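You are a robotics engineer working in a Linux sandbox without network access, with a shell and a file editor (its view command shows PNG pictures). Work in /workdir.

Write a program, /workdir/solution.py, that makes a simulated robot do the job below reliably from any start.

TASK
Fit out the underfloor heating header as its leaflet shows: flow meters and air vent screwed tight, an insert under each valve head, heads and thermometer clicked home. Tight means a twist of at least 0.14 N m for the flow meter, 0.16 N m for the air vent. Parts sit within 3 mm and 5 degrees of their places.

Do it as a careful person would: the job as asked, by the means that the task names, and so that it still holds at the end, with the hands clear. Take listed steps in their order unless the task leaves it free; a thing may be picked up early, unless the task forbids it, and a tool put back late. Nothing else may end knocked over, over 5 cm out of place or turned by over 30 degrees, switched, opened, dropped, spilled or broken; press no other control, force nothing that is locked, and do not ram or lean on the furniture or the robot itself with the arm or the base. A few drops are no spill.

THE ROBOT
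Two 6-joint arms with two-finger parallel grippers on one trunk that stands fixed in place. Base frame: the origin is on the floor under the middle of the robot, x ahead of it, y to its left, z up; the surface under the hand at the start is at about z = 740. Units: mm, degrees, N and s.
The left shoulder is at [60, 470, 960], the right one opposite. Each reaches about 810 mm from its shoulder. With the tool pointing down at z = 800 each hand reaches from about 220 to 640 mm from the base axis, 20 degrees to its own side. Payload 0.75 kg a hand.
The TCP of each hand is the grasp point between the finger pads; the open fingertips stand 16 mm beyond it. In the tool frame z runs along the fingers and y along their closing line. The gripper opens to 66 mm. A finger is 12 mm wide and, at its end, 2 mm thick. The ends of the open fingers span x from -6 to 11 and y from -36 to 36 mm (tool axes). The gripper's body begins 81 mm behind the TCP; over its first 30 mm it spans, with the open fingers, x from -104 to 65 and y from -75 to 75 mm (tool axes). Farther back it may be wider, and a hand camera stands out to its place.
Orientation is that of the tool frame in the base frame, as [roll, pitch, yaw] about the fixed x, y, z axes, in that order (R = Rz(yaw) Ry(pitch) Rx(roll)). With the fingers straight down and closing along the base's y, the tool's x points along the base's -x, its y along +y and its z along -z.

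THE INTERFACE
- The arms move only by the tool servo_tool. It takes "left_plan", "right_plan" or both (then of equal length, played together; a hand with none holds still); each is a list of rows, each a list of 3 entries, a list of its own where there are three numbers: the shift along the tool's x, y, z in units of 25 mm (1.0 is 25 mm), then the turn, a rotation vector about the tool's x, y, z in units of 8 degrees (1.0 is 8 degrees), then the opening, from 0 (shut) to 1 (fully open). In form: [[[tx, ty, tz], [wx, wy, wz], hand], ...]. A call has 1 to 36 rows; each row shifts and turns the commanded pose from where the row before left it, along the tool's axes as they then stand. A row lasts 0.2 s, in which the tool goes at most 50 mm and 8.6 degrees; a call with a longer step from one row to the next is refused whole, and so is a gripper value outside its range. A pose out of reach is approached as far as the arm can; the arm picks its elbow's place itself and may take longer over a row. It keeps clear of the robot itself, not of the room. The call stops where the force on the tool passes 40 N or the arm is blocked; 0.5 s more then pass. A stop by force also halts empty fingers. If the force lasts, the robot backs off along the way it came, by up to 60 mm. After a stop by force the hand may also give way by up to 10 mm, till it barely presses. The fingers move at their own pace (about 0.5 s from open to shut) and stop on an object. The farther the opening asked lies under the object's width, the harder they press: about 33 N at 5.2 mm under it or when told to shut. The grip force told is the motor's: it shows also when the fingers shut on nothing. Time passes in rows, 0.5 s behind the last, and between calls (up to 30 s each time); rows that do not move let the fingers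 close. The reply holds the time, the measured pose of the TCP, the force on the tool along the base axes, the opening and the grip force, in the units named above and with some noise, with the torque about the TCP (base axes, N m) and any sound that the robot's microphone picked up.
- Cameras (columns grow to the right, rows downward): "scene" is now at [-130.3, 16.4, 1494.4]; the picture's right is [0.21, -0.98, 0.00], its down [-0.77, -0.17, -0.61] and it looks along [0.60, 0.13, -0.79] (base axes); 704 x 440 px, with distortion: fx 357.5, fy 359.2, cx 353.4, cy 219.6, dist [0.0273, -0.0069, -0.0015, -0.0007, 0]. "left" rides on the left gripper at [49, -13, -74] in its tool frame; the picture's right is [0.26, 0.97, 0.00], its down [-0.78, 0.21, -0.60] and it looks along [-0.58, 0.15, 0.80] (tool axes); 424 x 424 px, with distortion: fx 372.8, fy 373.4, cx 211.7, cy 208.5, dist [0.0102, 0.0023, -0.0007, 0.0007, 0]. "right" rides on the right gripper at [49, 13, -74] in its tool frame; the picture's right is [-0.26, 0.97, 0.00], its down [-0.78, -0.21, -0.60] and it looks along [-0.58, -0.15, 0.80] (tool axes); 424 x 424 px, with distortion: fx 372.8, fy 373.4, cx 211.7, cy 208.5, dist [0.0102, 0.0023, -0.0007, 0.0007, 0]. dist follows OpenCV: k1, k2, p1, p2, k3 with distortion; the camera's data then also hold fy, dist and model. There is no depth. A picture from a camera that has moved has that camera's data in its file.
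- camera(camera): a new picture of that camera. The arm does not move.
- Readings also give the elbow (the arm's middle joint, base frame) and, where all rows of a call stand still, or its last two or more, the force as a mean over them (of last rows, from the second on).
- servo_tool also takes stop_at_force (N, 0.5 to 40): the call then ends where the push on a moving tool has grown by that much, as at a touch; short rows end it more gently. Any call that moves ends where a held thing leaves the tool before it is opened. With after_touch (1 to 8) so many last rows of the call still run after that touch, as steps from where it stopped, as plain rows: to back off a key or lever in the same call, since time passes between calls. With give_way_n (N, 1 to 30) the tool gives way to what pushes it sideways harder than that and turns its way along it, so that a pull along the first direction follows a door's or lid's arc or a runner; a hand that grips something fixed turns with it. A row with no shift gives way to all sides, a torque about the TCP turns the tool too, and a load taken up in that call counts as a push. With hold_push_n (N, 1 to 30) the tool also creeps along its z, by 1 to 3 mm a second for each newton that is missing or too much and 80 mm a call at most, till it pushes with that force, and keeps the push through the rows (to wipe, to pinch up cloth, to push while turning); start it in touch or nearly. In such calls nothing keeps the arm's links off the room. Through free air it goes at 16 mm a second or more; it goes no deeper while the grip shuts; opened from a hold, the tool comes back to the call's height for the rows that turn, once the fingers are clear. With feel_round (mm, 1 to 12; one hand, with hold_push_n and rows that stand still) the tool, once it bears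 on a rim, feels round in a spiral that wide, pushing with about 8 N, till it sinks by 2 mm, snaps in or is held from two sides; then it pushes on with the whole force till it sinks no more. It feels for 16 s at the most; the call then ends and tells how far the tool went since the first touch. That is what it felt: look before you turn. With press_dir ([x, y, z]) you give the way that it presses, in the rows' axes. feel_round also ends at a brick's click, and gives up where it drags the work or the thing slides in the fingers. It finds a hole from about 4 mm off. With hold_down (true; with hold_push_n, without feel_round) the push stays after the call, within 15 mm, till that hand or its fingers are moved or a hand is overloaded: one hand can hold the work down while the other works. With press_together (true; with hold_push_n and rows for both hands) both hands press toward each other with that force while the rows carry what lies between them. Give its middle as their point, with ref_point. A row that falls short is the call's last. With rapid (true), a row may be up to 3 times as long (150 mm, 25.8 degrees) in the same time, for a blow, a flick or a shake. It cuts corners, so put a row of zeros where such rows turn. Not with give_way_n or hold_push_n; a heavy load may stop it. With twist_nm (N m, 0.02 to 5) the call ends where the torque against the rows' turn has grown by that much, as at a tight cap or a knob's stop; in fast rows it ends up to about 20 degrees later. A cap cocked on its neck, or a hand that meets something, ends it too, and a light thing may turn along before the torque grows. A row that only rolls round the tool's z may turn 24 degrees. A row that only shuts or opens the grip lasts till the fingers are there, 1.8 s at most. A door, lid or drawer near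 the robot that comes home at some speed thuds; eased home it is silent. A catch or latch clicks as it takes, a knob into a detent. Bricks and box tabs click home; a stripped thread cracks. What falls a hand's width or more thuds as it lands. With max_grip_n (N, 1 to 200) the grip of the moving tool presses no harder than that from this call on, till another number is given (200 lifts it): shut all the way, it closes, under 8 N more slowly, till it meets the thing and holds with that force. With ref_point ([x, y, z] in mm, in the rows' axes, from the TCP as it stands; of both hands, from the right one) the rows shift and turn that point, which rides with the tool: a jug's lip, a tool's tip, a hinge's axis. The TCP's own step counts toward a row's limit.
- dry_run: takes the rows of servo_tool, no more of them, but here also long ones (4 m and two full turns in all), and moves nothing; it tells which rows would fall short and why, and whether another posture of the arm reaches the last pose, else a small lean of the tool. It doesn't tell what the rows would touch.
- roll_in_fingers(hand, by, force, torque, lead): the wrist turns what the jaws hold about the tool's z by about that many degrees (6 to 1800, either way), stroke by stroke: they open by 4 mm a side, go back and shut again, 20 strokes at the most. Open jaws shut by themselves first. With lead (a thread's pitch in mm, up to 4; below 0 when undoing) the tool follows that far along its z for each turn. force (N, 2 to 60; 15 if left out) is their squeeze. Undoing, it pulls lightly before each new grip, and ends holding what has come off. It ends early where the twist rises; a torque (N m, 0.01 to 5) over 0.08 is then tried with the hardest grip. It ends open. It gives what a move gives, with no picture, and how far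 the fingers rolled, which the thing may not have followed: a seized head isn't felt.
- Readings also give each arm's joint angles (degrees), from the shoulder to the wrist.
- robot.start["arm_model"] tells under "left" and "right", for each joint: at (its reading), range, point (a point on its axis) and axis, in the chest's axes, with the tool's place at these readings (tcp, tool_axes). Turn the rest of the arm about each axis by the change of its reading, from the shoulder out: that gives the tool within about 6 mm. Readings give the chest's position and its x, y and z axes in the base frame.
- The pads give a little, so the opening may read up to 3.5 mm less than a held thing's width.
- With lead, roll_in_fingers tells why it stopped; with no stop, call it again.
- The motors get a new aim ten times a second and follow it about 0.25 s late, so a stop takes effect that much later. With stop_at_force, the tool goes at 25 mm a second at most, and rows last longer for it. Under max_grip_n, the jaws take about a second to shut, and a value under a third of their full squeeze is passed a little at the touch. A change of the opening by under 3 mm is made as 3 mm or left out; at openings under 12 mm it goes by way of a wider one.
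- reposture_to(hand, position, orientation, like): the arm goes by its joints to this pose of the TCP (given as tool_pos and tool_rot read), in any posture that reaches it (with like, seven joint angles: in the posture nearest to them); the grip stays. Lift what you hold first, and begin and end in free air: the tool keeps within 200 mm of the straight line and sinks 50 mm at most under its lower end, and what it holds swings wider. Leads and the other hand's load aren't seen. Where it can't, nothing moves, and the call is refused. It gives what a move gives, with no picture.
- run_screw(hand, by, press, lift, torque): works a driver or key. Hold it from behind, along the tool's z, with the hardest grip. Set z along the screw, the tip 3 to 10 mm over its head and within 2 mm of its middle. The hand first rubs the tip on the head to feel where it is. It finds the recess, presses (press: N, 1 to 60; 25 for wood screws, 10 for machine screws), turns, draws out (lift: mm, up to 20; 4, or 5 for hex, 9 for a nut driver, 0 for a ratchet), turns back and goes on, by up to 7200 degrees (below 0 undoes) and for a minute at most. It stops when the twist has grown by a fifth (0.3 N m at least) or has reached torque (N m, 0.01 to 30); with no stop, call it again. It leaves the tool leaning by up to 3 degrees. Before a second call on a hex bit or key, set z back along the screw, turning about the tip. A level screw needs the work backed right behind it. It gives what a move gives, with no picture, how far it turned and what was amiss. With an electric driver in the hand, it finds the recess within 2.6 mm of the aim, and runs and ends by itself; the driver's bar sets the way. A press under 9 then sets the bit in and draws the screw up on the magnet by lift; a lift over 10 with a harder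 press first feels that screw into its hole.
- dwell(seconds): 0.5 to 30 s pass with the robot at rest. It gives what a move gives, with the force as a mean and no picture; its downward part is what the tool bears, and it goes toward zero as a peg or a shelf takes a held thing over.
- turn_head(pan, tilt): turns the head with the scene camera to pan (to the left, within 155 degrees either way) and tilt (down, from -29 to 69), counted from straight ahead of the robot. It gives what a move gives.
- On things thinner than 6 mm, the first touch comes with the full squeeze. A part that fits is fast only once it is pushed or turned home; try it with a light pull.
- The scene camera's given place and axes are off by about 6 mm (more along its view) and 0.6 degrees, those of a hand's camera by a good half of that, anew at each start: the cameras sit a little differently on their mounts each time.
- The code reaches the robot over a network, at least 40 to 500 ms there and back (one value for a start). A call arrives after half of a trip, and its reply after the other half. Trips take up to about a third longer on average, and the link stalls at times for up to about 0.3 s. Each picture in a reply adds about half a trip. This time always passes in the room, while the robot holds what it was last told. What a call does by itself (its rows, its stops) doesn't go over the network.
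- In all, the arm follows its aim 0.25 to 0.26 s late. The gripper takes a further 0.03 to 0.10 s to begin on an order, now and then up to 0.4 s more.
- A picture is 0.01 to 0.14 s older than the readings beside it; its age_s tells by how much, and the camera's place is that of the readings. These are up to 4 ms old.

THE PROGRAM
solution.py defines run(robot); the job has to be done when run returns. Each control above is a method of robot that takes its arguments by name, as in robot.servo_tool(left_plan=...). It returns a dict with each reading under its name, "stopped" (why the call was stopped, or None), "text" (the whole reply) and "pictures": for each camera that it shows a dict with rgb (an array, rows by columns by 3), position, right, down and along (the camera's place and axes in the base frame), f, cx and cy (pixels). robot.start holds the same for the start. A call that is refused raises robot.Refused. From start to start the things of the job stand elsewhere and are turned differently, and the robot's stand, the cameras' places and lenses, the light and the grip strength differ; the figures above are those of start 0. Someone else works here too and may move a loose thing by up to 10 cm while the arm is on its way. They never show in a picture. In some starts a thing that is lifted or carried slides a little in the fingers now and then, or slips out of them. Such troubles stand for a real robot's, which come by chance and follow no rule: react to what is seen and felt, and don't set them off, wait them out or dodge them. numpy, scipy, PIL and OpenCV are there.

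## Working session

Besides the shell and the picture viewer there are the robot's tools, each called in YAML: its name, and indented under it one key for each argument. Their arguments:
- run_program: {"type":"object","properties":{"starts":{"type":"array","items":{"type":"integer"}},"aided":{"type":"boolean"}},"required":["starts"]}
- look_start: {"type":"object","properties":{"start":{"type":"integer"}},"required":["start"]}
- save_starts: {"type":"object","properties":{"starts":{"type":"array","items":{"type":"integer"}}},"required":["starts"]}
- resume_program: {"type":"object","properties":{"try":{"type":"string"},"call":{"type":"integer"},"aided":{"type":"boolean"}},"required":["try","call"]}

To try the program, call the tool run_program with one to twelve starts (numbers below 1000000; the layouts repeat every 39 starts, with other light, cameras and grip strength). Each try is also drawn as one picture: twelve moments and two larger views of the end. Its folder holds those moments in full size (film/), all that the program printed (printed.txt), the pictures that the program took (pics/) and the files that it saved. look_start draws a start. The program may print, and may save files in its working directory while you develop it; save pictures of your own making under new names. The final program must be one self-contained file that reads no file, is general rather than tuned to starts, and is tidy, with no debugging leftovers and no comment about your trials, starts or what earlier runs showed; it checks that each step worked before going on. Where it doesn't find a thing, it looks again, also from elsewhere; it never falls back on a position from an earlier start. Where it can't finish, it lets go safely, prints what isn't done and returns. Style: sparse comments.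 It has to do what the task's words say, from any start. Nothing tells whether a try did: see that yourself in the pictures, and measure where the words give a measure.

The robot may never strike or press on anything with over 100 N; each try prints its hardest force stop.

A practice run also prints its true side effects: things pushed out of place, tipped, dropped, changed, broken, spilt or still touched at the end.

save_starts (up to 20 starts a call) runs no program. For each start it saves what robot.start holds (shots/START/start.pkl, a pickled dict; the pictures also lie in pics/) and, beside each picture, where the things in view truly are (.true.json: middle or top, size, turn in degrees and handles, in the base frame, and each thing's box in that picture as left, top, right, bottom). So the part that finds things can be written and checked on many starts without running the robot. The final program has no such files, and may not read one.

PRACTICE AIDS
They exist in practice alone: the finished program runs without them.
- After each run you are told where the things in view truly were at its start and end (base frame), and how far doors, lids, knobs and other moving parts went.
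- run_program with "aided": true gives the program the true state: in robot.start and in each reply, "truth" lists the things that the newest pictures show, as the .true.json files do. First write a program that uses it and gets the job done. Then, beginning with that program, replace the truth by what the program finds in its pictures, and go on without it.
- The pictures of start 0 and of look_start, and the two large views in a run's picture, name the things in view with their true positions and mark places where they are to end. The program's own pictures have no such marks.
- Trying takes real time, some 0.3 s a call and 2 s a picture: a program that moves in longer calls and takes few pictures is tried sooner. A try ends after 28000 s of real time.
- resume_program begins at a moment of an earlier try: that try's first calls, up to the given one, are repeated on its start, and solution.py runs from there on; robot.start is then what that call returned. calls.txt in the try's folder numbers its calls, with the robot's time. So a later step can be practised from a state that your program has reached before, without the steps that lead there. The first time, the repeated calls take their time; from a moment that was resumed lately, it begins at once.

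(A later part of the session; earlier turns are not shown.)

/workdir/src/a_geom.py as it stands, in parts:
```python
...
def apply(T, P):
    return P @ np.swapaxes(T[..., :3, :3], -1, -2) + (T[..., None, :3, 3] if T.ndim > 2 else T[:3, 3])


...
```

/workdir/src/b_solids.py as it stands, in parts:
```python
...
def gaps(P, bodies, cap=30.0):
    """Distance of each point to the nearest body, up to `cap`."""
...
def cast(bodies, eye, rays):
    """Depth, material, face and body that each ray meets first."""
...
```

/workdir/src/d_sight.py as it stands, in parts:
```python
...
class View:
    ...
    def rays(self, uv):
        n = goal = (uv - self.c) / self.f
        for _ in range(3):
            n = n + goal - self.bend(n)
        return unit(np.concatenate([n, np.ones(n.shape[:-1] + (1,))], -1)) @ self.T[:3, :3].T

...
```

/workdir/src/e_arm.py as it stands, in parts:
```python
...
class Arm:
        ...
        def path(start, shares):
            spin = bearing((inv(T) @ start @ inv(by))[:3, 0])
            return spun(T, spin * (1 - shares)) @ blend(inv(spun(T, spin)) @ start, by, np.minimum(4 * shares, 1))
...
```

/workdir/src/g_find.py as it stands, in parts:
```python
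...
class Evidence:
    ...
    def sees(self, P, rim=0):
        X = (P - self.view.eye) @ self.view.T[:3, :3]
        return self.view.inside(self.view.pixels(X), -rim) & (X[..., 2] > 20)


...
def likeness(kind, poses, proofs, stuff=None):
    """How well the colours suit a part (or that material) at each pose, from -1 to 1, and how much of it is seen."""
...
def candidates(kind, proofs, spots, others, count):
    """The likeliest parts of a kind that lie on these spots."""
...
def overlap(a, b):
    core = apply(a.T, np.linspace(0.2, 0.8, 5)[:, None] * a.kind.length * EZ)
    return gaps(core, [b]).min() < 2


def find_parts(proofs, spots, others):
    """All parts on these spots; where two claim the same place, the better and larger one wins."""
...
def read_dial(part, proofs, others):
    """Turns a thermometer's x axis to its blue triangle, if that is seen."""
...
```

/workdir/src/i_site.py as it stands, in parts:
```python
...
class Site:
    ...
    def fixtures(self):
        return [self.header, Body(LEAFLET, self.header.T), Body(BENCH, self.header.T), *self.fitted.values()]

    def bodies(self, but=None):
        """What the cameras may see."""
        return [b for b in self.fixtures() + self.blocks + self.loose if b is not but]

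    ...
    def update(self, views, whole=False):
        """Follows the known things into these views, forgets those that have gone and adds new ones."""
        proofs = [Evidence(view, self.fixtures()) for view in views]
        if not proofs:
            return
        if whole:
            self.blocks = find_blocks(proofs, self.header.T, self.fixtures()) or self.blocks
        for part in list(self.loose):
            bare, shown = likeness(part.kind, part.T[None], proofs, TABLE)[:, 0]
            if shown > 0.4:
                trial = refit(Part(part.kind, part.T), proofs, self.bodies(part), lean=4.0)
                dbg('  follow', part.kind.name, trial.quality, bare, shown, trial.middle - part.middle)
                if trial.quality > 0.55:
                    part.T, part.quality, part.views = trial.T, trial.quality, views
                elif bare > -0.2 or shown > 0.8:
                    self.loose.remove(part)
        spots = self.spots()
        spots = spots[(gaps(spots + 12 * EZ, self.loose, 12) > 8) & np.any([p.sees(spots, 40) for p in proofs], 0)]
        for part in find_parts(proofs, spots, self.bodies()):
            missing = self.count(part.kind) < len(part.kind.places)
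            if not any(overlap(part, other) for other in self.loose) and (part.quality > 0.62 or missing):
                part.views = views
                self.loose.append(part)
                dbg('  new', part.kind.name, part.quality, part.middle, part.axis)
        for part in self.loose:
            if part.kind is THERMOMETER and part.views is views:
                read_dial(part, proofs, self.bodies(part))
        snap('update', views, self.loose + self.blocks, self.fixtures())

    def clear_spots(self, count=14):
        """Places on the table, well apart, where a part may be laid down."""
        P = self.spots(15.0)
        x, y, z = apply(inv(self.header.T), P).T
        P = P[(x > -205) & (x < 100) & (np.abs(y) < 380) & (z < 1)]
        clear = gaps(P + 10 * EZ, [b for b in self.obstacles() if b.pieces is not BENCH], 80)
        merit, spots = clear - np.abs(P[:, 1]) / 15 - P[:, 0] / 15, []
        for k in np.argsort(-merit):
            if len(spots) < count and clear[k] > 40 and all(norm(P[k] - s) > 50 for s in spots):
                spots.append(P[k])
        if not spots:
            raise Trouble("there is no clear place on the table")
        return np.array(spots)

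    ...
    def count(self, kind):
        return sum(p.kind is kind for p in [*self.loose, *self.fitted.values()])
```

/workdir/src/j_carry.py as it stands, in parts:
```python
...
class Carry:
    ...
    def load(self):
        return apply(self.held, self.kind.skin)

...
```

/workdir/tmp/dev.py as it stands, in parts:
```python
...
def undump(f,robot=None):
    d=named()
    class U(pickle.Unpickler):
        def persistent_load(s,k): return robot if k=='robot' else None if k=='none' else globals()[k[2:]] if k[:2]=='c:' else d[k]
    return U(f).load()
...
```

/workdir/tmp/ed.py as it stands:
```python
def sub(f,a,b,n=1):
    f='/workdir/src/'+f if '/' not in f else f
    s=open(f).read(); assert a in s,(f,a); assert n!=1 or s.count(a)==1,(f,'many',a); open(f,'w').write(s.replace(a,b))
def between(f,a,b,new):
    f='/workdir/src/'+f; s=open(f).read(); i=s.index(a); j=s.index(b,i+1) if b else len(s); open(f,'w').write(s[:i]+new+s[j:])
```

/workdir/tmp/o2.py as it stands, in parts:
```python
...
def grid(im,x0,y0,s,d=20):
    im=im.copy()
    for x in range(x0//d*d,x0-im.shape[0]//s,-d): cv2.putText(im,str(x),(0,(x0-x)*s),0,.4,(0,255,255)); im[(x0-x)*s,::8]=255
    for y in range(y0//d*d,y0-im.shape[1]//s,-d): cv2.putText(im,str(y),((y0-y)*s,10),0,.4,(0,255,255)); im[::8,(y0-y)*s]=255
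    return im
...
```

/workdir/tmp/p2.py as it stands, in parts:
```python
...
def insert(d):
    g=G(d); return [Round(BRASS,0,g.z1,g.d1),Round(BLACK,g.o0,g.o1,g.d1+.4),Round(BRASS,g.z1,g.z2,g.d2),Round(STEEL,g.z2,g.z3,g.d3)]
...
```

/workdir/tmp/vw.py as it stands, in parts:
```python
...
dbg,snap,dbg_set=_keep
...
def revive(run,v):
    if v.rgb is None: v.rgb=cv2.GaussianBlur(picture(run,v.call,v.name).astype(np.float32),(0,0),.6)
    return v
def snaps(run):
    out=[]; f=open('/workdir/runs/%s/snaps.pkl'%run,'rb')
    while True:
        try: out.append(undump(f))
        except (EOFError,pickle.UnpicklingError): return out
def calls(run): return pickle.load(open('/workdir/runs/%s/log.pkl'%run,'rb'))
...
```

```bash
cd /workdir && awk '$1>=364 && $1<=378' runs/028_start14/log.txt | grep -v "  F " | cut -c1-170; python3 - <<'E'
import pickle,numpy as np
def tr(run,lo,hi,arm='left'):
    L=pickle.load(open('runs/%s/log.pkl'%run,'rb'))
    for n,k,a,r in L[lo-1:hi]:
        ins=[(t['centre'],t['tilt']) for t in r.get('truth') or [] if 'insert' in t['name']]
        if k=='camera': print(n,k,a,ins); continue
        arm='left' if 'left_plan' in a or a.get('hand')=='left' else 'right'
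        print(n,k,arm,len(a.get(arm+'_plan',[])),r[arm+'_tool_pos'],r[arm+'_tool_rot'],r.get('heard'),ins)
tr('028_start14',340,372); print(); tr('028_start14',646,654); print(); tr('028_start16',562,571);print(); tr('028_start16',746,753)
E
```

```text
365     in hand 0.73 slid [0.1 0.0 0.1 0.1 0.7 -0.0] slant -79.39 w 24.30
365    set [0.1 0.0 -9.2 -0.1 -0.2 -0.0]
371     header 0.44 [0.1 -0.2 -0.1 0.0 0.1 0.1]
371    stands 0.50 [0.2 0.2 4.7] tilt 0.13 spin 79.45
371 @ placed t 1049.50 cpu 53.48
371   strokes left 84.00 slant 40.00 30.88
375     header 0.48 [-0.3 0.1 0.5 0.0 0.0 0.1]
375    stands 0.46 [-0.4 -0.1 4.4] tilt 0.67 spin 79.37
340 servo_tool left 1 [394.4, 110.5, 805.1] [-179.2, 1.7, 24.1] None [([389.0, 222.0, 758.0], 0), ([588.0, 262.0, 758.0], 0), ([321.0, 34.0, 758.0], 0)]
341 servo_tool left 2 [396.4, 105.5, 804.4] [-179.3, -0.1, 24.0] None [([389.0, 222.0, 758.0], 0), ([588.0, 262.0, 758.0], 0), ([321.0, 34.0, 758.0], 0)]
342 servo_tool left 6 [397.4, 105.9, 778.4] [-179.6, -0.3, 24.2] None [([389.0, 222.0, 758.0], 0), ([588.0, 262.0, 758.0], 0), ([321.0, 34.0, 758.0], 0)]
343 camera {'camera': 'left'} [([389.0, 222.0, 758.0], 0), ([588.0, 262.0, 758.0], 0), ([321.0, 34.0, 758.0], 0)]
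344 servo_tool left 5 [397.4, 106.9, 763.4] [-179.6, -0.3, 24.3] None [([389.0, 222.0, 758.0], 0), ([588.0, 262.0, 758.0], 0), ([321.0, 34.0, 758.0], 0)]
345 servo_tool left 3 [397.5, 108.1, 761.8] [-179.3, -0.6, 24.3] None [([389.0, 222.0, 758.0], 0), ([588.0, 262.0, 758.0], 0), ([321.0, 34.0, 758.0], 0)]
346 servo_tool left 1 [396.1, 108.1, 759.3] [-179.1, -0.5, 24.3] None [([389.0, 222.0, 758.0], 0), ([588.0, 262.0, 758.0], 0), ([321.0, 34.0, 758.0], 0)]
347 servo_tool left 1 [395.8, 107.8, 759.3] [-179.0, -0.5, 24.4] None [([389.0, 222.0, 758.0], 0), ([588.0, 262.0, 758.0], 0), ([321.0, 34.0, 758.0], 0)]
348 servo_tool left 1 [395.8, 107.8, 759.3] [-179.0, -0.5, 24.3] None [([389.0, 222.0, 758.0], 0), ([588.0, 262.0, 758.0], 0), ([321.0, 34.0, 758.0], 0)]
349 servo_tool left 11 [394.2, 108.2, 818.0] [-178.6, -0.4, 24.4] None [([389.0, 222.0, 758.0], 0), ([588.0, 262.0, 758.0], 0), ([321.0, 34.0, 758.0], 0)]
350 camera {'camera': 'left'} [([389.0, 222.0, 758.0], 0), ([588.0, 262.0, 758.0], 0), ([321.0, 34.0, 758.0], 0)]
351 servo_tool left 36 [529.3, 93.3, 922.3] [-128.9, -63.1, -157.9] None [([389.0, 222.0, 758.0], 0), ([588.0, 262.0, 758.0], 0), ([321.0, 34.0, 758.0], 0)]
352 servo_tool left 7 [548.7, 108.6, 888.1] [-173.2, -80.1, -107.2] None [([389.0, 222.0, 758.0], 0), ([588.0, 262.0, 758.0], 0), ([321.0, 34.0, 758.0], 0)]
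353 camera {'camera': 'left'} [([389.0, 222.0, 758.0], 0), ([588.0, 262.0, 758.0], 0), ([321.0, 34.0, 758.0], 0)]
354 servo_tool left 7 [548.5, 109.0, 869.6] [-175.9, -80.0, -104.7] None [([389.0, 222.0, 758.0], 0), ([588.0, 262.0, 758.0], 0), ([321.0, 34.0, 758.0], 0)]
355 camera {'camera': 'left'} [([389.0, 222.0, 758.0], 0), ([588.0, 262.0, 758.0], 0), ([321.0, 34.0, 758.0], 0)]
356 servo_tool left 5 [550.6, 109.2, 855.5] [-174.2, -79.5, -106.2] None [([389.0, 222.0, 758.0], 0), ([588.0, 262.0, 758.0], 0), ([321.0, 34.0, 758.0], 0)]
357 camera {'camera': 'left'} [([389.0, 222.0, 758.0], 0), ([588.0, 262.0, 758.0], 0), ([321.0, 34.0, 758.0], 0)]
358 servo_tool left 2 [549.5, 109.8, 851.3] [-174.8, -79.3, -105.8] None [([389.0, 222.0, 758.0], 0), ([588.0, 262.0, 758.0], 0), ([321.0, 34.0, 758.0], 0)]
359 servo_tool left 1 [548.8, 110.0, 846.4] [-173.8, -79.2, -106.9] None [([389.0, 222.0, 758.0], 0), ([588.0, 262.0, 758.0], 0), ([321.0, 34.0, 758.0], 0)]
360 servo_tool left 4 [548.3, 109.6, 843.6] [-176.0, -79.2, -104.7] None [([389.0, 222.0, 758.0], 0), ([588.0, 262.0, 758.0], 0), ([321.0, 34.0, 758.0], 0)]
361 servo_tool left 4 [548.1, 108.9, 841.4] [-175.6, -79.2, -105.2] None [([389.0, 222.0, 758.0], 0), ([588.0, 262.0, 758.0], 0), ([321.0, 34.0, 758.0], 0)]
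362 servo_tool left 4 [548.6, 108.7, 841.3] [-174.7, -79.4, -105.9] None [([389.0, 222.0, 758.0], 0), ([588.0, 262.0, 758.0], 0), ([321.0, 34.0, 758.0], 0)]
363 servo_tool left 3 [548.8, 108.6, 841.2] [-174.9, -79.5, -105.8] None [([389.0, 222.0, 758.0], 0), ([588.0, 262.0, 758.0], 0), ([321.0, 34.0, 758.0], 0)]
364 servo_tool left 3 [548.8, 109.4, 833.7] [-175.5, -79.0, -105.1] None [([389.0, 222.0, 758.0], 0), ([588.0, 262.0, 758.0], 0), ([321.0, 34.0, 758.0], 0)]
365 camera {'camera': 'left'} [([389.0, 222.0, 758.0], 0), ([588.0, 262.0, 758.0], 0), ([321.0, 34.0, 758.0], 0)]
366 servo_tool left 8 [549.0, 109.4, 833.6] [-175.1, -79.4, -105.9] None [([389.0, 222.0, 758.0], 0), ([588.0, 262.0, 758.0], 0), ([321.0, 34.0, 758.0], 0)]
367 servo_tool left 3 [549.0, 109.4, 833.6] [-174.9, -79.4, -106.1] None [([389.0, 222.0, 758.0], 0), ([588.0, 262.0, 758.0], 0), ([321.0, 34.0, 758.0], 0)]
368 servo_tool left 2 [548.9, 109.3, 833.5] [-175.2, -79.4, -105.9] None [([389.0, 222.0, 758.0], 0), ([588.0, 262.0, 758.0], 0), ([321.0, 34.0, 758.0], 0)]
369 servo_tool left 1 [548.7, 109.4, 833.2] [-176.0, -79.3, -105.1] None [([389.0, 222.0, 758.0], 0), ([588.0, 262.0, 758.0], 0), ([321.0, 34.0, 758.0], 0)]
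370 servo_tool left 11 [555.9, 151.4, 842.8] [-176.9, -79.3, -104.7] None [([389.0, 222.0, 758.0], 0), ([596.0, 302.0, 751.0], 80), ([321.0, 34.0, 758.0], 0)]
371 camera {'camera': 'left'} [([389.0, 222.0, 758.0], 0), ([596.0, 302.0, 751.0], 80), ([321.0, 34.0, 758.0], 0)]
372 servo_tool left 36 [525.6, 128.4, 918.4] [-170.1, 32.8, -166.0] None [([389.0, 222.0, 758.0], 0), ([596.0, 302.0, 751.0], 80), ([321.0, 34.0, 758.0], 0)]

646 servo_tool left 4 [448.1, 4.4, 875.6] [177.9, 43.4, 157.9] None [([465.0, -6.0, 822.0], 0), ([596.0, 302.0, 751.0], 80), ([321.0, 34.0, 758.0], 0)]
647 servo_tool left 4 [436.7, 5.8, 864.2] [177.3, 44.0, 157.0] None [([465.0, -6.0, 822.0], 0), ([596.0, 302.0, 751.0], 80), ([321.0, 34.0, 758.0], 0)]
648 camera {'camera': 'left'} [([465.0, -6.0, 822.0], 0), ([596.0, 302.0, 751.0], 80), ([321.0, 34.0, 758.0], 0)]
649 reposture_to left 0 [435.3, 6.3, 862.7] [177.4, 43.7, 156.7] None [([465.0, -6.0, 822.0], 0), ([596.0, 302.0, 751.0], 80), ([321.0, 34.0, 758.0], 0)]
650 servo_tool left 36 [318.9, 60.5, 826.8] [-176.0, 48.0, 87.2] None [([465.0, -6.0, 822.0], 0), ([596.0, 302.0, 751.0], 80), ([321.0, 34.0, 758.0], 0)]
651 servo_tool left 6 [320.5, 72.5, 793.8] [178.5, 50.2, 82.2] None [([465.0, -6.0, 822.0], 0), ([596.0, 302.0, 751.0], 80), ([321.0, 34.0, 758.0], 0)]
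652 servo_tool left 1 [320.6, 72.5, 793.9] [178.5, 50.2, 82.2] None [([465.0, -6.0, 822.0], 0), ([596.0, 302.0, 751.0], 80), ([321.0, 34.0, 758.0], 0)]
653 camera {'camera': 'left'} [([465.0, -6.0, 822.0], 0), ([596.0, 302.0, 751.0], 80), ([321.0, 34.0, 758.0], 0)]
654 servo_tool left 1 [320.8, 72.6, 794.1] [178.8, 50.4, 82.6] None [([465.0, -6.0, 822.0], 0), ([596.0, 302.0, 751.0], 80), ([321.0, 34.0, 758.0], 0)]

562 servo_tool right 23 [545.9, -74.8, 847.3] [-177.5, 37.7, -92.4] None [([349.0, 143.0, 758.0], 0), ([386.0, 290.0, 758.0], 0)]
563 camera {'camera': 'right'} [([349.0, 143.0, 758.0], 0), ([386.0, 290.0, 758.0], 0)]
564 servo_tool right 9 [541.2, -103.4, 884.2] [-177.4, 37.8, -92.3] None [([349.0, 143.0, 758.0], 0), ([386.0, 290.0, 758.0], 0)]
565 reposture_to right 0 [541.4, -103.6, 883.9] [-177.2, 37.8, -92.2] None [([349.0, 143.0, 758.0], 0), ([386.0, 290.0, 758.0], 0)]
566 servo_tool right 27 [293.9, -409.1, 1019.8] [-177.5, -2.3, -175.3] None [([349.0, 143.0, 758.0], 0), ([386.0, 290.0, 758.0], 0)]
567 reposture_to left 0 [298.8, 394.7, 1017.9] [-179.5, 0.1, -178.9] None [([349.0, 143.0, 758.0], 0), ([386.0, 290.0, 758.0], 0)]
568 servo_tool left 27 [606.4, 302.1, 795.9] [-175.9, 49.9, -161.3] None [([349.0, 143.0, 758.0], 0), ([386.0, 290.0, 758.0], 0)]
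569 servo_tool left 1 [606.8, 301.7, 796.2] [-175.5, 50.0, -161.0] None [([349.0, 143.0, 758.0], 0), ([386.0, 290.0, 758.0], 0)]
570 camera {'camera': 'left'} [([646.0, 313.0, 758.0], 0), ([349.0, 143.0, 758.0], 0), ([386.0, 290.0, 758.0], 0)]
571 servo_tool left 1 [607.4, 301.3, 796.5] [-175.4, 50.2, -160.9] None [([646.0, 313.0, 758.0], 0), ([349.0, 143.0, 758.0], 0), ([386.0, 290.0, 758.0], 0)]

746 servo_tool left 4 [449.5, 51.9, 874.7] [-175.9, 49.5, 174.5] None [([465.0, -5.0, 822.0], 0), ([349.0, 143.0, 758.0], 0), ([465.0, 50.0, 822.0], 0)]
747 servo_tool left 6 [427.4, 58.7, 858.4] [-177.7, 49.2, 172.9] None [([465.0, -5.0, 822.0], 0), ([349.0, 143.0, 758.0], 0), ([465.0, 50.0, 822.0], 0)]
748 camera {'camera': 'left'} [([465.0, -5.0, 822.0], 0), ([349.0, 143.0, 758.0], 0), ([465.0, 50.0, 822.0], 0)]
749 reposture_to left 0 [427.4, 59.1, 858.3] [-177.7, 49.3, 172.9] None [([465.0, -5.0, 822.0], 0), ([349.0, 143.0, 758.0], 0), ([465.0, 50.0, 822.0], 0)]
750 servo_tool left 14 [320.8, 119.9, 793.9] [-176.7, 48.2, -133.5] None [([465.0, -5.0, 822.0], 0), ([349.0, 143.0, 758.0], 0), ([465.0, 50.0, 822.0], 0)]
751 servo_tool left 1 [320.8, 119.9, 793.8] [-176.7, 48.2, -133.5] None [([465.0, -5.0, 822.0], 0), ([349.0, 143.0, 758.0], 0), ([465.0, 50.0, 822.0], 0)]
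752 camera {'camera': 'left'} [([349.0, 143.0, 758.0], 0), ([465.0, 50.0, 822.0], 0)]
753 servo_tool left 1 [320.9, 120.0, 793.0] [-176.9, 48.2, -133.6] None [([349.0, 143.0, 758.0], 0), ([465.0, 50.0, 822.0], 0)]
```

```bash
cd /workdir && cat src/g_find.py; cat tmp/vw.py; awk '$1>=648 && $1<=660' runs/028_start14/log.txt | cut -c1-170
```

```text
# ---------------------------------------------------------------- finding loose things

# material: log brightness, warmth and purpleness as against the table, and their spreads
TONES = {
    TABLE: (-0.1, 0.03, 0.0, 0.28, 0.07, 0.035), BRASS: (-0.2, 1.25, -0.55, 0.4, 0.33, 0.18),
    BORE: (-1.2, 2.1, -0.8, 0.5, 0.6, 0.35), STEEL: (0.2, 0.39, -0.03, 0.48, 0.2, 0.08),
    RED: (-0.25, 1.4, 0.92, 0.35, 0.3, 0.25), BLUE: (-0.27, -0.6, 0.14, 0.36, 0.27, 0.09),
    WOOD: (0.05, 0.82, -0.16, 0.45, 0.1, 0.05), WHITE: (0.72, 0.29, -0.01, 0.27, 0.08, 0.035),
    GREY: (0.0, 0.29, -0.01, 0.33, 0.09, 0.04), BLACK: (-0.8, 0.28, 0.0, 0.5, 0.14, 0.06),
    GLASS: (0.33, 0.28, 0.01, 0.22, 0.1, 0.06), PAPER: (0.6, 0.33, -0.02, 0.45, 0.12, 0.06),
    HAND: (-0.8, 0.35, -0.01, 0.4, 0.12, 0.05), MAT: (-0.1, 0.29, -0.39, 0.28, 0.08, 0.05),
    OTHER: (0.0, 0.5, 0.0, 0.9, 0.7, 0.45),
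}
TONE = np.array([TONES[m] for m in sorted(TONES)], np.float32)
TONE_AXES = np.array([[1 / 3, 1, 1], [1 / 3, 0, -2], [1 / 3, -1, 1]], np.float32)
TABLE_TONE = np.array([4.5, -0.19, -0.02], np.float32)


class Evidence:
    """How much better each material explains a view's colours than the things known to be there, from -1 to 1."""

    def __init__(self, view, bodies):
        self.view, shape = view, tuple((view.size[::-1] + 1) // 2)
        uv = 2.0 * grid(range(shape[0]), range(shape[1]))[:, ::-1]
        depth, stuff, _, _ = (x.reshape(shape) for x in view.cast(bodies, uv))
        self.depth = cv2.erode(np.where(stuff == OTHER, 0, depth).astype(np.float32), np.ones((3, 3)))
        tone = np.log(view.rgb[::2, ::2] + 4) @ TONE_AXES - TABLE_TONE
        for reach in (0.3, 0.15):
            table = (stuff == TABLE) & np.all(np.abs(tone) < [3 * reach, reach, 0.1], -1)
            if table.sum() > 300:
                tone -= np.median(tone[table], 0)
        likely = -3.5 * np.log1p(np.square((tone[:, :, None] - TONE[:, :3]) / TONE[:, 3:]).sum(-1) / 4)
        likely -= np.log(TONE[:, 3:]).sum(1)
        known = np.dstack([cv2.dilate((stuff == m).astype(np.uint8), np.ones((3, 3))) > 0 for m in range(len(TONE))])
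        known[..., BRASS] |= known[..., STEEL] | known[..., BORE]
        known[..., [TABLE, MAT]] = True
        usual = np.maximum(np.where(known, likely, -99).max(-1), likely[..., OTHER] - 1)
        self.gain = np.tanh((likely - np.maximum(usual, likely[..., WOOD])[..., None]) / 3)
        self.gain[..., WOOD] = np.tanh((likely[..., WOOD] - np.maximum(usual, likely[..., BRASS])) / 3)
        self.gain[..., TABLE] = -self.gain[..., [BRASS, RED, BLUE, WHITE, GLASS, BLACK]].max(-1)

    def at(self, P, stuff):
        """The gain at these points, and how much it counts."""
        X = (P - self.view.eye) @ self.view.T[:3, :3]
        uv, distance = self.view.pixels(X), norm(X, axis=-1)
        u, v = np.moveaxis(np.clip(np.round(uv / 2), 0, np.array(self.depth.shape[::-1]) - 1).astype(int), -1, 0)
        shown = self.view.inside(uv) & (X[..., 2] > 20) & (distance < self.depth[v, u] + 6)
        return self.gain[v, u, stuff], shown * np.minimum(self.view.f[0] / distance, 1.5) ** 2

    def sees(self, P, rim=0):
        X = (P - self.view.eye) @ self.view.T[:3, :3]
        return self.view.inside(self.view.pixels(X), -rim) & (X[..., 2] > 20)


def fused(proofs, P, stuff):
    gain, weight = np.moveaxis([proof.at(P, stuff) for proof in proofs], 1, 0)
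    return (gain * weight).sum(0) / (weight.sum(0) + 0.02)


def likeness(kind, poses, proofs, stuff=None):
    """How well the colours suit a part (or that material) at each pose, from -1 to 1, and how much of it is seen."""
    middles, axes = apply(poses, kind.middle[None])[:, 0], poses[:, :3, 2]
    total, seen, best = np.zeros((3, len(poses)))
    for proof in proofs:
        i = np.flatnonzero(proof.sees(middles, 90))
        to = unit(proof.view.eye - middles[i])
        y = unit(np.cross(axes[i], to))
        k = np.round(angle(axes[i], to) / 10).astype(int)
        P = middles[i, None] + kind.sides[0][k] @ np.stack([np.cross(y, axes[i]), y, axes[i]], 1)
        gain, weight = proof.at(P, kind.sides[1][k] if stuff is None else stuff)
        total[i] += (gain * weight).mean(1)
        seen[i] += weight.mean(1)
        best[i] = np.maximum(best[i], (weight > 0).mean(1))
    return np.array([total / (seen + 0.02), best])


def refit(part, proofs, others, doubt=4.0, rise=2.5, lean=6.0):
    """Fits a part that is off by about `doubt` mm in the best views of it, and rates the result."""
    ring = part.middle + 12 * heading(np.arange(0, 360, 60))
    views = [p.view for p in sorted(proofs, key=lambda p: -p.at(ring, 0)[1].sum())[:3] if p.sees(part.middle, 20)]
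    part.quality = 0.0
    if views:
        scale = min(v.f[0] / norm(v.eye - part.middle) for v in views)
        passes = [(r, r * 0.6) for r in (18, 10, 6) if r < 2.5 * doubt * scale] + [(4, 2.2), (3, 1.5)]
        agreement = fit(part, views, others, (doubt, doubt, rise, lean, lean, 2 * lean), passes, pose(None, part.middle))[0]
        like, shown = likeness(part.kind, part.T[None], proofs)[:, 0]
        part.quality = (like + 1.5 * min(agreement, 0.65)) / 2 * min(shown / 0.65, 1)
    return part


def candidates(kind, proofs, spots, others, count):
    """The likeliest parts of a kind that lie on these spots."""
    colours = np.argsort(-np.bincount(kind.sides[1].ravel()))[:1 + (kind is THERMOMETER)]
    poses, found = [], []
    for tilt in kind.rests:
        height = apply(kind.resting(tilt), kind.middle)
        seeds = spots[np.max([fused(proofs, spots + height, m) for m in colours], 0) > 0.15]
        yaws = np.arange(0, 360 if tilt % 180 else 1, 15.0)
        poses.append(kind.resting(tilt, yaws[:, None], seeds[None]).reshape(-1, 4, 4))
    poses = np.concatenate(poses)
    like, shown = np.concatenate([likeness(kind, p, proofs) for p in np.array_split(poses, len(poses) // 4000 + 1)], 1)
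    scores, middles = like * np.minimum(shown / 0.65, 1), apply(poses, kind.middle[None])[:, 0]
    while len(found) < count and scores.max(initial=0) > 0.25:
        here = norm(middles - middles[scores.argmax()], axis=1) < 0.8 * kind.width
        tried, local = [], np.where(here, scores, -1)
        while local.max() > 0.7 * scores.max() and len(tried) < 4:
            T = poses[local.argmax()]
            local[angle(poses[:, :3, 2], T[:3, 2]) < 35] = -1
            tried.append(refit(Part(kind, T), proofs, others))
        found.append(max(tried, key=lambda part: part.quality))
        scores[here] = -1
    return found


def overlap(a, b):
    core = apply(a.T, np.linspace(0.2, 0.8, 5)[:, None] * a.kind.length * EZ)
    return gaps(core, [b]).min() < 2


def find_parts(proofs, spots, others):
    """All parts on these spots; where two claim the same place, the better and larger one wins."""
    found, parts = [p for kind in KINDS for p in candidates(kind, proofs, spots, others, len(kind.places) + 3)], []
    for part in sorted(found, key=lambda p: -p.quality * p.kind.sides[2].max() ** 0.3):
        if part.quality > 0.5 and not any(overlap(part, p) or overlap(p, part) for p in parts):
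            parts.append(part)
    return parts


def read_dial(part, proofs, others):
    """Turns a thermometer's x axis to its blue triangle, if that is seen."""
    P = grid(span(18, 0.5), span(18, 0.5), [part.kind.length])
    P = P[norm(P[:, :2], axis=1) < 18]
    above = [p for p in proofs if angle(p.view.eye - part.middle, part.axis) < 72 and p.sees(part.middle)]
    blue = P[fused(above, apply(part.T, P), BLUE) > 0.3] if above else []
    if len(blue) > 30:
        dial = Body(part.pieces + [TRIANGLE], spun(part.T, bearing(np.median(blue, 0))))
        view = min((p.view for p in above), key=lambda v: norm(v.eye - part.middle))
        face = dial.T @ pose(None, part.kind.length * EZ)
        fit(dial, [view], others, (0.5, 0.5, 0.5, 0.5, 0.5, 8), ((6, 4), (4, 2.5), (3, 1.5)), face)
        part.T = spun(part.T, bearing(dial.T[:3, 0] @ part.T[:3, :3]))


def find_blocks(proofs, frame, others):
    """The wooden blocks on the table."""
    xs, ys = np.arange(-250, 260, 3.0), span(470, 3.0)
    P = apply(frame, grid(xs, ys, [20]))
    mask = (fused(proofs, P, WOOD) > 0.2) & (gaps(P - 12 * EZ, others[:2]) > 2)
    mask = cv2.morphologyEx(mask.reshape(len(xs), -1).astype(np.uint8), cv2.MORPH_OPEN, np.ones((5, 5)))
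    count, labels = cv2.connectedComponents(mask)
    found = [(0.25, None)] * len(BLOCKS)
    for label in range(1, count):
        cells = np.argwhere(labels == label)
        (x, y), size, yaw = cv2.minAreaRect((3.0 * cells + [xs[0], ys[0]]).astype(np.float32))
        for k, pieces in enumerate(BLOCKS):
            full = np.ptp(pieces[0].corners, axis=0)[:2]
            if 0.4 < 9 * len(cells) / full.prod() < 1.4:
                block = Body(pieces, frame @ pose(about(EZ, yaw + 90 * (size[0] > size[1])), [x, y, 0]))
                views = [p.view for p in proofs if p.sees(block.T[:3, 3], 30)]
                agreement = fit(block, views, others, (10, 10, 1, 0.3, 0.3, 8), ((16, 10), (8, 5), (5, 3), (3, 1.5)))[0]
                found[k] = max(found[k], (agreement, block), key=lambda f: f[0])
    return [block for _, block in found if block]
exec(open('/workdir/tmp/lib.py').read())
_keep=(dbg,snap,dbg_set)
exec(open('/workdir/tmp/dev.py').read())
dbg,snap,dbg_set=_keep
@functools.lru_cache(None)
def picmap(run):
    f=sorted(glob.glob('/workdir/runs/%s/pics/*.png'%run),key=lambda x:int(os.path.basename(x).split('_')[0]))
    c=[int(l.split()[0]) for l in open('/workdir/runs/%s/calls.txt'%run) if l.split()[-1]=='camera']
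    return dict(zip(c[::-1],f[::-1]))
def picture(run,call,name):
    f=picmap(run)[call]; assert name in f
    return cv2.imread(f)[...,::-1]
def revive(run,v):
    if v.rgb is None: v.rgb=cv2.GaussianBlur(picture(run,v.call,v.name).astype(np.float32),(0,0),.6)
    return v
def snaps(run):
    out=[]; f=open('/workdir/runs/%s/snaps.pkl'%run,'rb')
    while True:
        try: out.append(undump(f))
        except (EOFError,pickle.UnpicklingError): return out
def calls(run): return pickle.load(open('/workdir/runs/%s/log.pkl'%run,'rb'))
def show(run,ns,s=1.5,cols=3,raw=False):
    S=snaps(run); ims=[]
    for n in ns:
        here=[x for x in S if x[0]==n]
        for _,tag,views,bodies,others in here[-1:]:
            for v in views:
                revive(run,v)
                if raw: ims.append(overlay(v,[],(),s,text=str(n)))
                ims.append(overlay(v,bodies,[o for o in others],s,text='%d %s'%(v.call,tag)))
    return ims
if __name__=='__main__' and sys.argv[0].endswith('vw.py'):
    a=sys.argv; opt=dict(x.split('=') for x in a[2:] if '=' in x)
    sheet(show(a[1],[int(x) for x in a[2:] if '=' not in x],float(opt.get('s',1.2)),raw='raw' in opt),int(opt.get('c',3)))
648     header 0.38 [0.2 0.0 -0.2 0.3 -0.0 0.2]
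648    stands 0.44 [0.1 -0.0 0.1] tilt 1.22 spin 135.58
648 == valve insert 1
648 @ begin t 1785.50 cpu 74.53
648  pick left [324.6 34.7 762.5] slant 50 cost 2.72 1.67 open 14.00 False
653   follow valve head 0.71 -0.73 1.00 [1.3 0.2 -0.5]
653   follow thermometer 0.35 -0.15 0.41 [2.0 0.4 -0.4]
653   follow valve insert 0.83 -0.80 1.00 [0.2 -0.7 0.2]
653   new thermometer 0.67 [345.6 -182.9 756.5] [0.3 1.0 -0.1]
653   new valve insert 0.67 [327.9 6.6 751.9] [0.5 0.8 0.2]
653  pick left [324.8 34.0 762.7] slant 50 cost 2.13 1.67 open 14.00 True
657   close 0.81 [-0.4 0.1 0.1] 0.18
659   at grip [0.7 -0.7 0.1 0.2 0.1 0.2]
```

```bash
cd /workdir && export OMP_NUM_THREADS=1 OPENBLAS_NUM_THREADS=1 && cat > tmp/t_first.py <<'E'
exec(open('/workdir/tmp/vw.py').read())
import time
for pre in sys.argv[1:]:
  for run in sorted(glob.glob('/workdir/runs/%s*'%pre)):
    name=os.path.basename(run); st=sorted(int(os.path.basename(f)[:-4]) for f in glob.glob(run+'/state/*.pkl'))
    if not st: continue
    job=undump(open(run+'/state/%d.pkl'%st[0],'rb')); site=job.site; old=site.loose
    views=[revive(name,v) for v in [x for x in snaps(name) if x[1]=='update'][0][2]]
    truth={}
    for n,k,a,r in calls(name)[:st[0]]:
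        for t in r.get('truth') or []:
            if t['name'] in [k.name for k in KINDS]: truth[(t['name'],*np.round(np.array(t['centre'][:2])/1))]=t
    site.loose=[]; t0=time.process_time(); site.update(views,whole=True)
    def judge(L):
        miss=[t['name'][-6:] for t in truth.values() if not any(p.kind.name==t['name'] and norm(apply(p.T,p.kind.length/2*EZ)-t['centre'])<14 for p in L)]
        false=[(p.kind.name[-6:],round(float(p.quality),2)) for p in L if not any(p.kind.name==t['name'] and norm(apply(p.T,p.kind.length/2*EZ)-t['centre'])<14 for t in truth.values())]
        return miss,false
    print(name,len(truth),'old',*judge(old),'new',*judge(site.loose),'%.0fs'%(time.process_time()-t0),flush=True)
E
python3 - <<'E'
import sys; sys.path.insert(0,'tmp')
from ed import *
sub('g_find.py','''        uv = 2.0 * grid(range(shape[0]), range(shape[1]))[:, ::-1]
        depth, stuff, _, _ = (x.reshape(shape) for x in view.cast(bodies, uv))
''','''        self.rays = view.rays(2.0 * grid(range(shape[0]), range(shape[1]))[:, ::-1])
        depth, stuff, _, _ = (x.reshape(shape) for x in cast(bodies + view.cover, view.eye, self.rays))
''')
sub('g_find.py','''    def at(self, P, stuff):''','''    def cover(self, parts):
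        """Keeps the colours of these parts from counting for anything behind them."""
        self.depth = np.minimum(self.depth, cast(parts, self.view.eye, self.rays)[0].reshape(self.depth.shape))

    def at(self, P, stuff):''')
between('i_site.py','''        spots = self.spots()
        spots = spots[(gaps(spots + 12 * EZ, self.loose''','''    def clear_spots''','''        for proof in proofs:
            proof.cover(self.loose)
        if self.add_parts(proofs, views) and len(views) > 1:
            self.add_parts(proofs, views)
        for part in self.loose:
            if part.kind is THERMOMETER and part.views is views:
                read_dial(part, proofs, self.bodies(part))
        snap('update', views, self.loose + self.blocks, self.fixtures())

    def add_parts(self, proofs, views):
        spots, known = self.spots(), len(self.loose)
        spots = spots[(gaps(spots + 12 * EZ, self.loose, 12) > 8) & np.any([p.sees(spots, 40) for p in proofs], 0)]
        for part in find_parts(proofs, spots, self.bodies()):
            likely = part.quality > 0.62 or self.count(part.kind) < len(part.kind.places)
            apart = not any(overlap(part, other) or overlap(other, part) for other in self.loose)
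            if likely and apart and likeness(part.kind, part.T[None], proofs)[1, 0] > 0.5:
                part.views = views
                self.loose.append(part)
                dbg('  new', part.kind.name, part.quality, part.middle, part.axis)
                for proof in proofs:
                    proof.cover([part])
        return len(self.loose) > known

''')
between('g_find.py','def find_parts','def read_dial','''def find_parts(proofs, spots, others):
    """The parts that may lie on these spots, the better and larger ones first."""
    found = [p for kind in KINDS for p in candidates(kind, proofs, spots, others, len(kind.places) + 3) if p.quality > 0.5]
    return sorted(found, key=lambda p: -p.quality * p.kind.sides[2].max() ** 0.3)


''')
E
cat src/b_solids.py | sed -n 115,166p; (python3 tmp/t_first.py 028_start1 > tmp/o1.txt 2>&1 &  python3 tmp/t_first.py 028_start[2-9] > tmp/o2.txt 2>&1; wait); cat tmp/o1.txt tmp/o2.txt
```

```text
def rod(stuff, z0, z1, d, low=0.0, high=0.0, at=None, bore=None):
    """The pieces of a cylinder whose ends are bevelled by `low` and `high`."""
    pieces = [Round(stuff, z0 + low, z1 - high, d, at=at)]
    if low:
        pieces.append(Round(stuff, z0, z0 + low, d - 2 * low, d, at, rims=[0]))
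    if high:
        pieces.append(Round(stuff, z1 - high, z1, d, d - 2 * high, at, bore, rims=[1]))
    return pieces


class Body:
    """Pieces that stand at a pose."""

    def __init__(self, pieces, T=None):
        self.pieces, self.T = pieces, np.eye(4) if T is None else T


def gaps(P, bodies, cap=30.0):
    """Distance of each point to the nearest body, up to `cap`."""
    flat = P.reshape(-1, 3)
    gap = np.full(len(flat), cap)
    for body in bodies:
        middles, sizes = np.array([p.middle for p in body.pieces]), np.array([p.size for p in body.pieces])
        middle = middles.mean(0)
        reach = (norm(middles - middle, axis=1) + sizes).max() + cap
        middle = apply(body.T, middle)
        i = np.flatnonzero(np.abs(flat[:, 1] - middle[1]) < reach)
        i = i[np.square(flat[i] - middle).sum(1) < reach ** 2]
        local = apply(inv(body.T), flat[i])
        for piece in body.pieces if len(i) else ():
            j = np.flatnonzero(np.square(local - piece.middle).sum(1) < (piece.size + cap) ** 2)
            gap[i[j]] = np.minimum(gap[i[j]], piece.distance(local[j]))
    return gap.reshape(P.shape[:-1])


def cast(bodies, eye, rays):
    """Depth, material, face and body that each ray meets first."""
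    depth = np.full(len(rays), np.inf)
    stuff, face, owner = np.full(len(rays), OTHER), np.full(len(rays), -1), np.full(len(rays), -1)
    for k, body in enumerate(bodies):
        o, d = apply(inv(body.T), eye), rays @ body.T[:3, :3]
        for j, piece in enumerate(body.pieces):
            to = piece.middle - o
            room = to @ to - piece.size ** 2
            i = np.flatnonzero(d @ to > (np.sqrt(room) if room > 0 else -np.inf))
            if len(i):
                t, f = piece.entry(o, d[i])
                first = (t > 0) & (t < depth[i])
                i = i[first]
                depth[i], stuff[i], face[i], owner[i] = t[first], piece.stuff[f[first]], f[first] + 100 * j + 100000 * k, k
    return depth, stuff, face, owner
028_start10 11 old ['insert'] [] new [] [] 12s
028_start11 11 old [] [] new [] [] 10s
028_start12 11 old ['ometer'] [] new [] [] 10s
028_start13 11 old ['insert'] [] new [] [] 14s
028_start14 11 old ['insert'] [] new [] [] 9s
028_start16 11 old ['insert', 'insert'] [] new [] [] 13s
028_start29 11 old [] [] new [] [] 15s
028_start5 11 old [] [] new [] [] 10s
028_start6 11 old [] [] new [] [] 8s
028_start7 11 old ['insert'] [] new [] [] 9s
028_start8 11 old [] [] new [] [] 11s
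```

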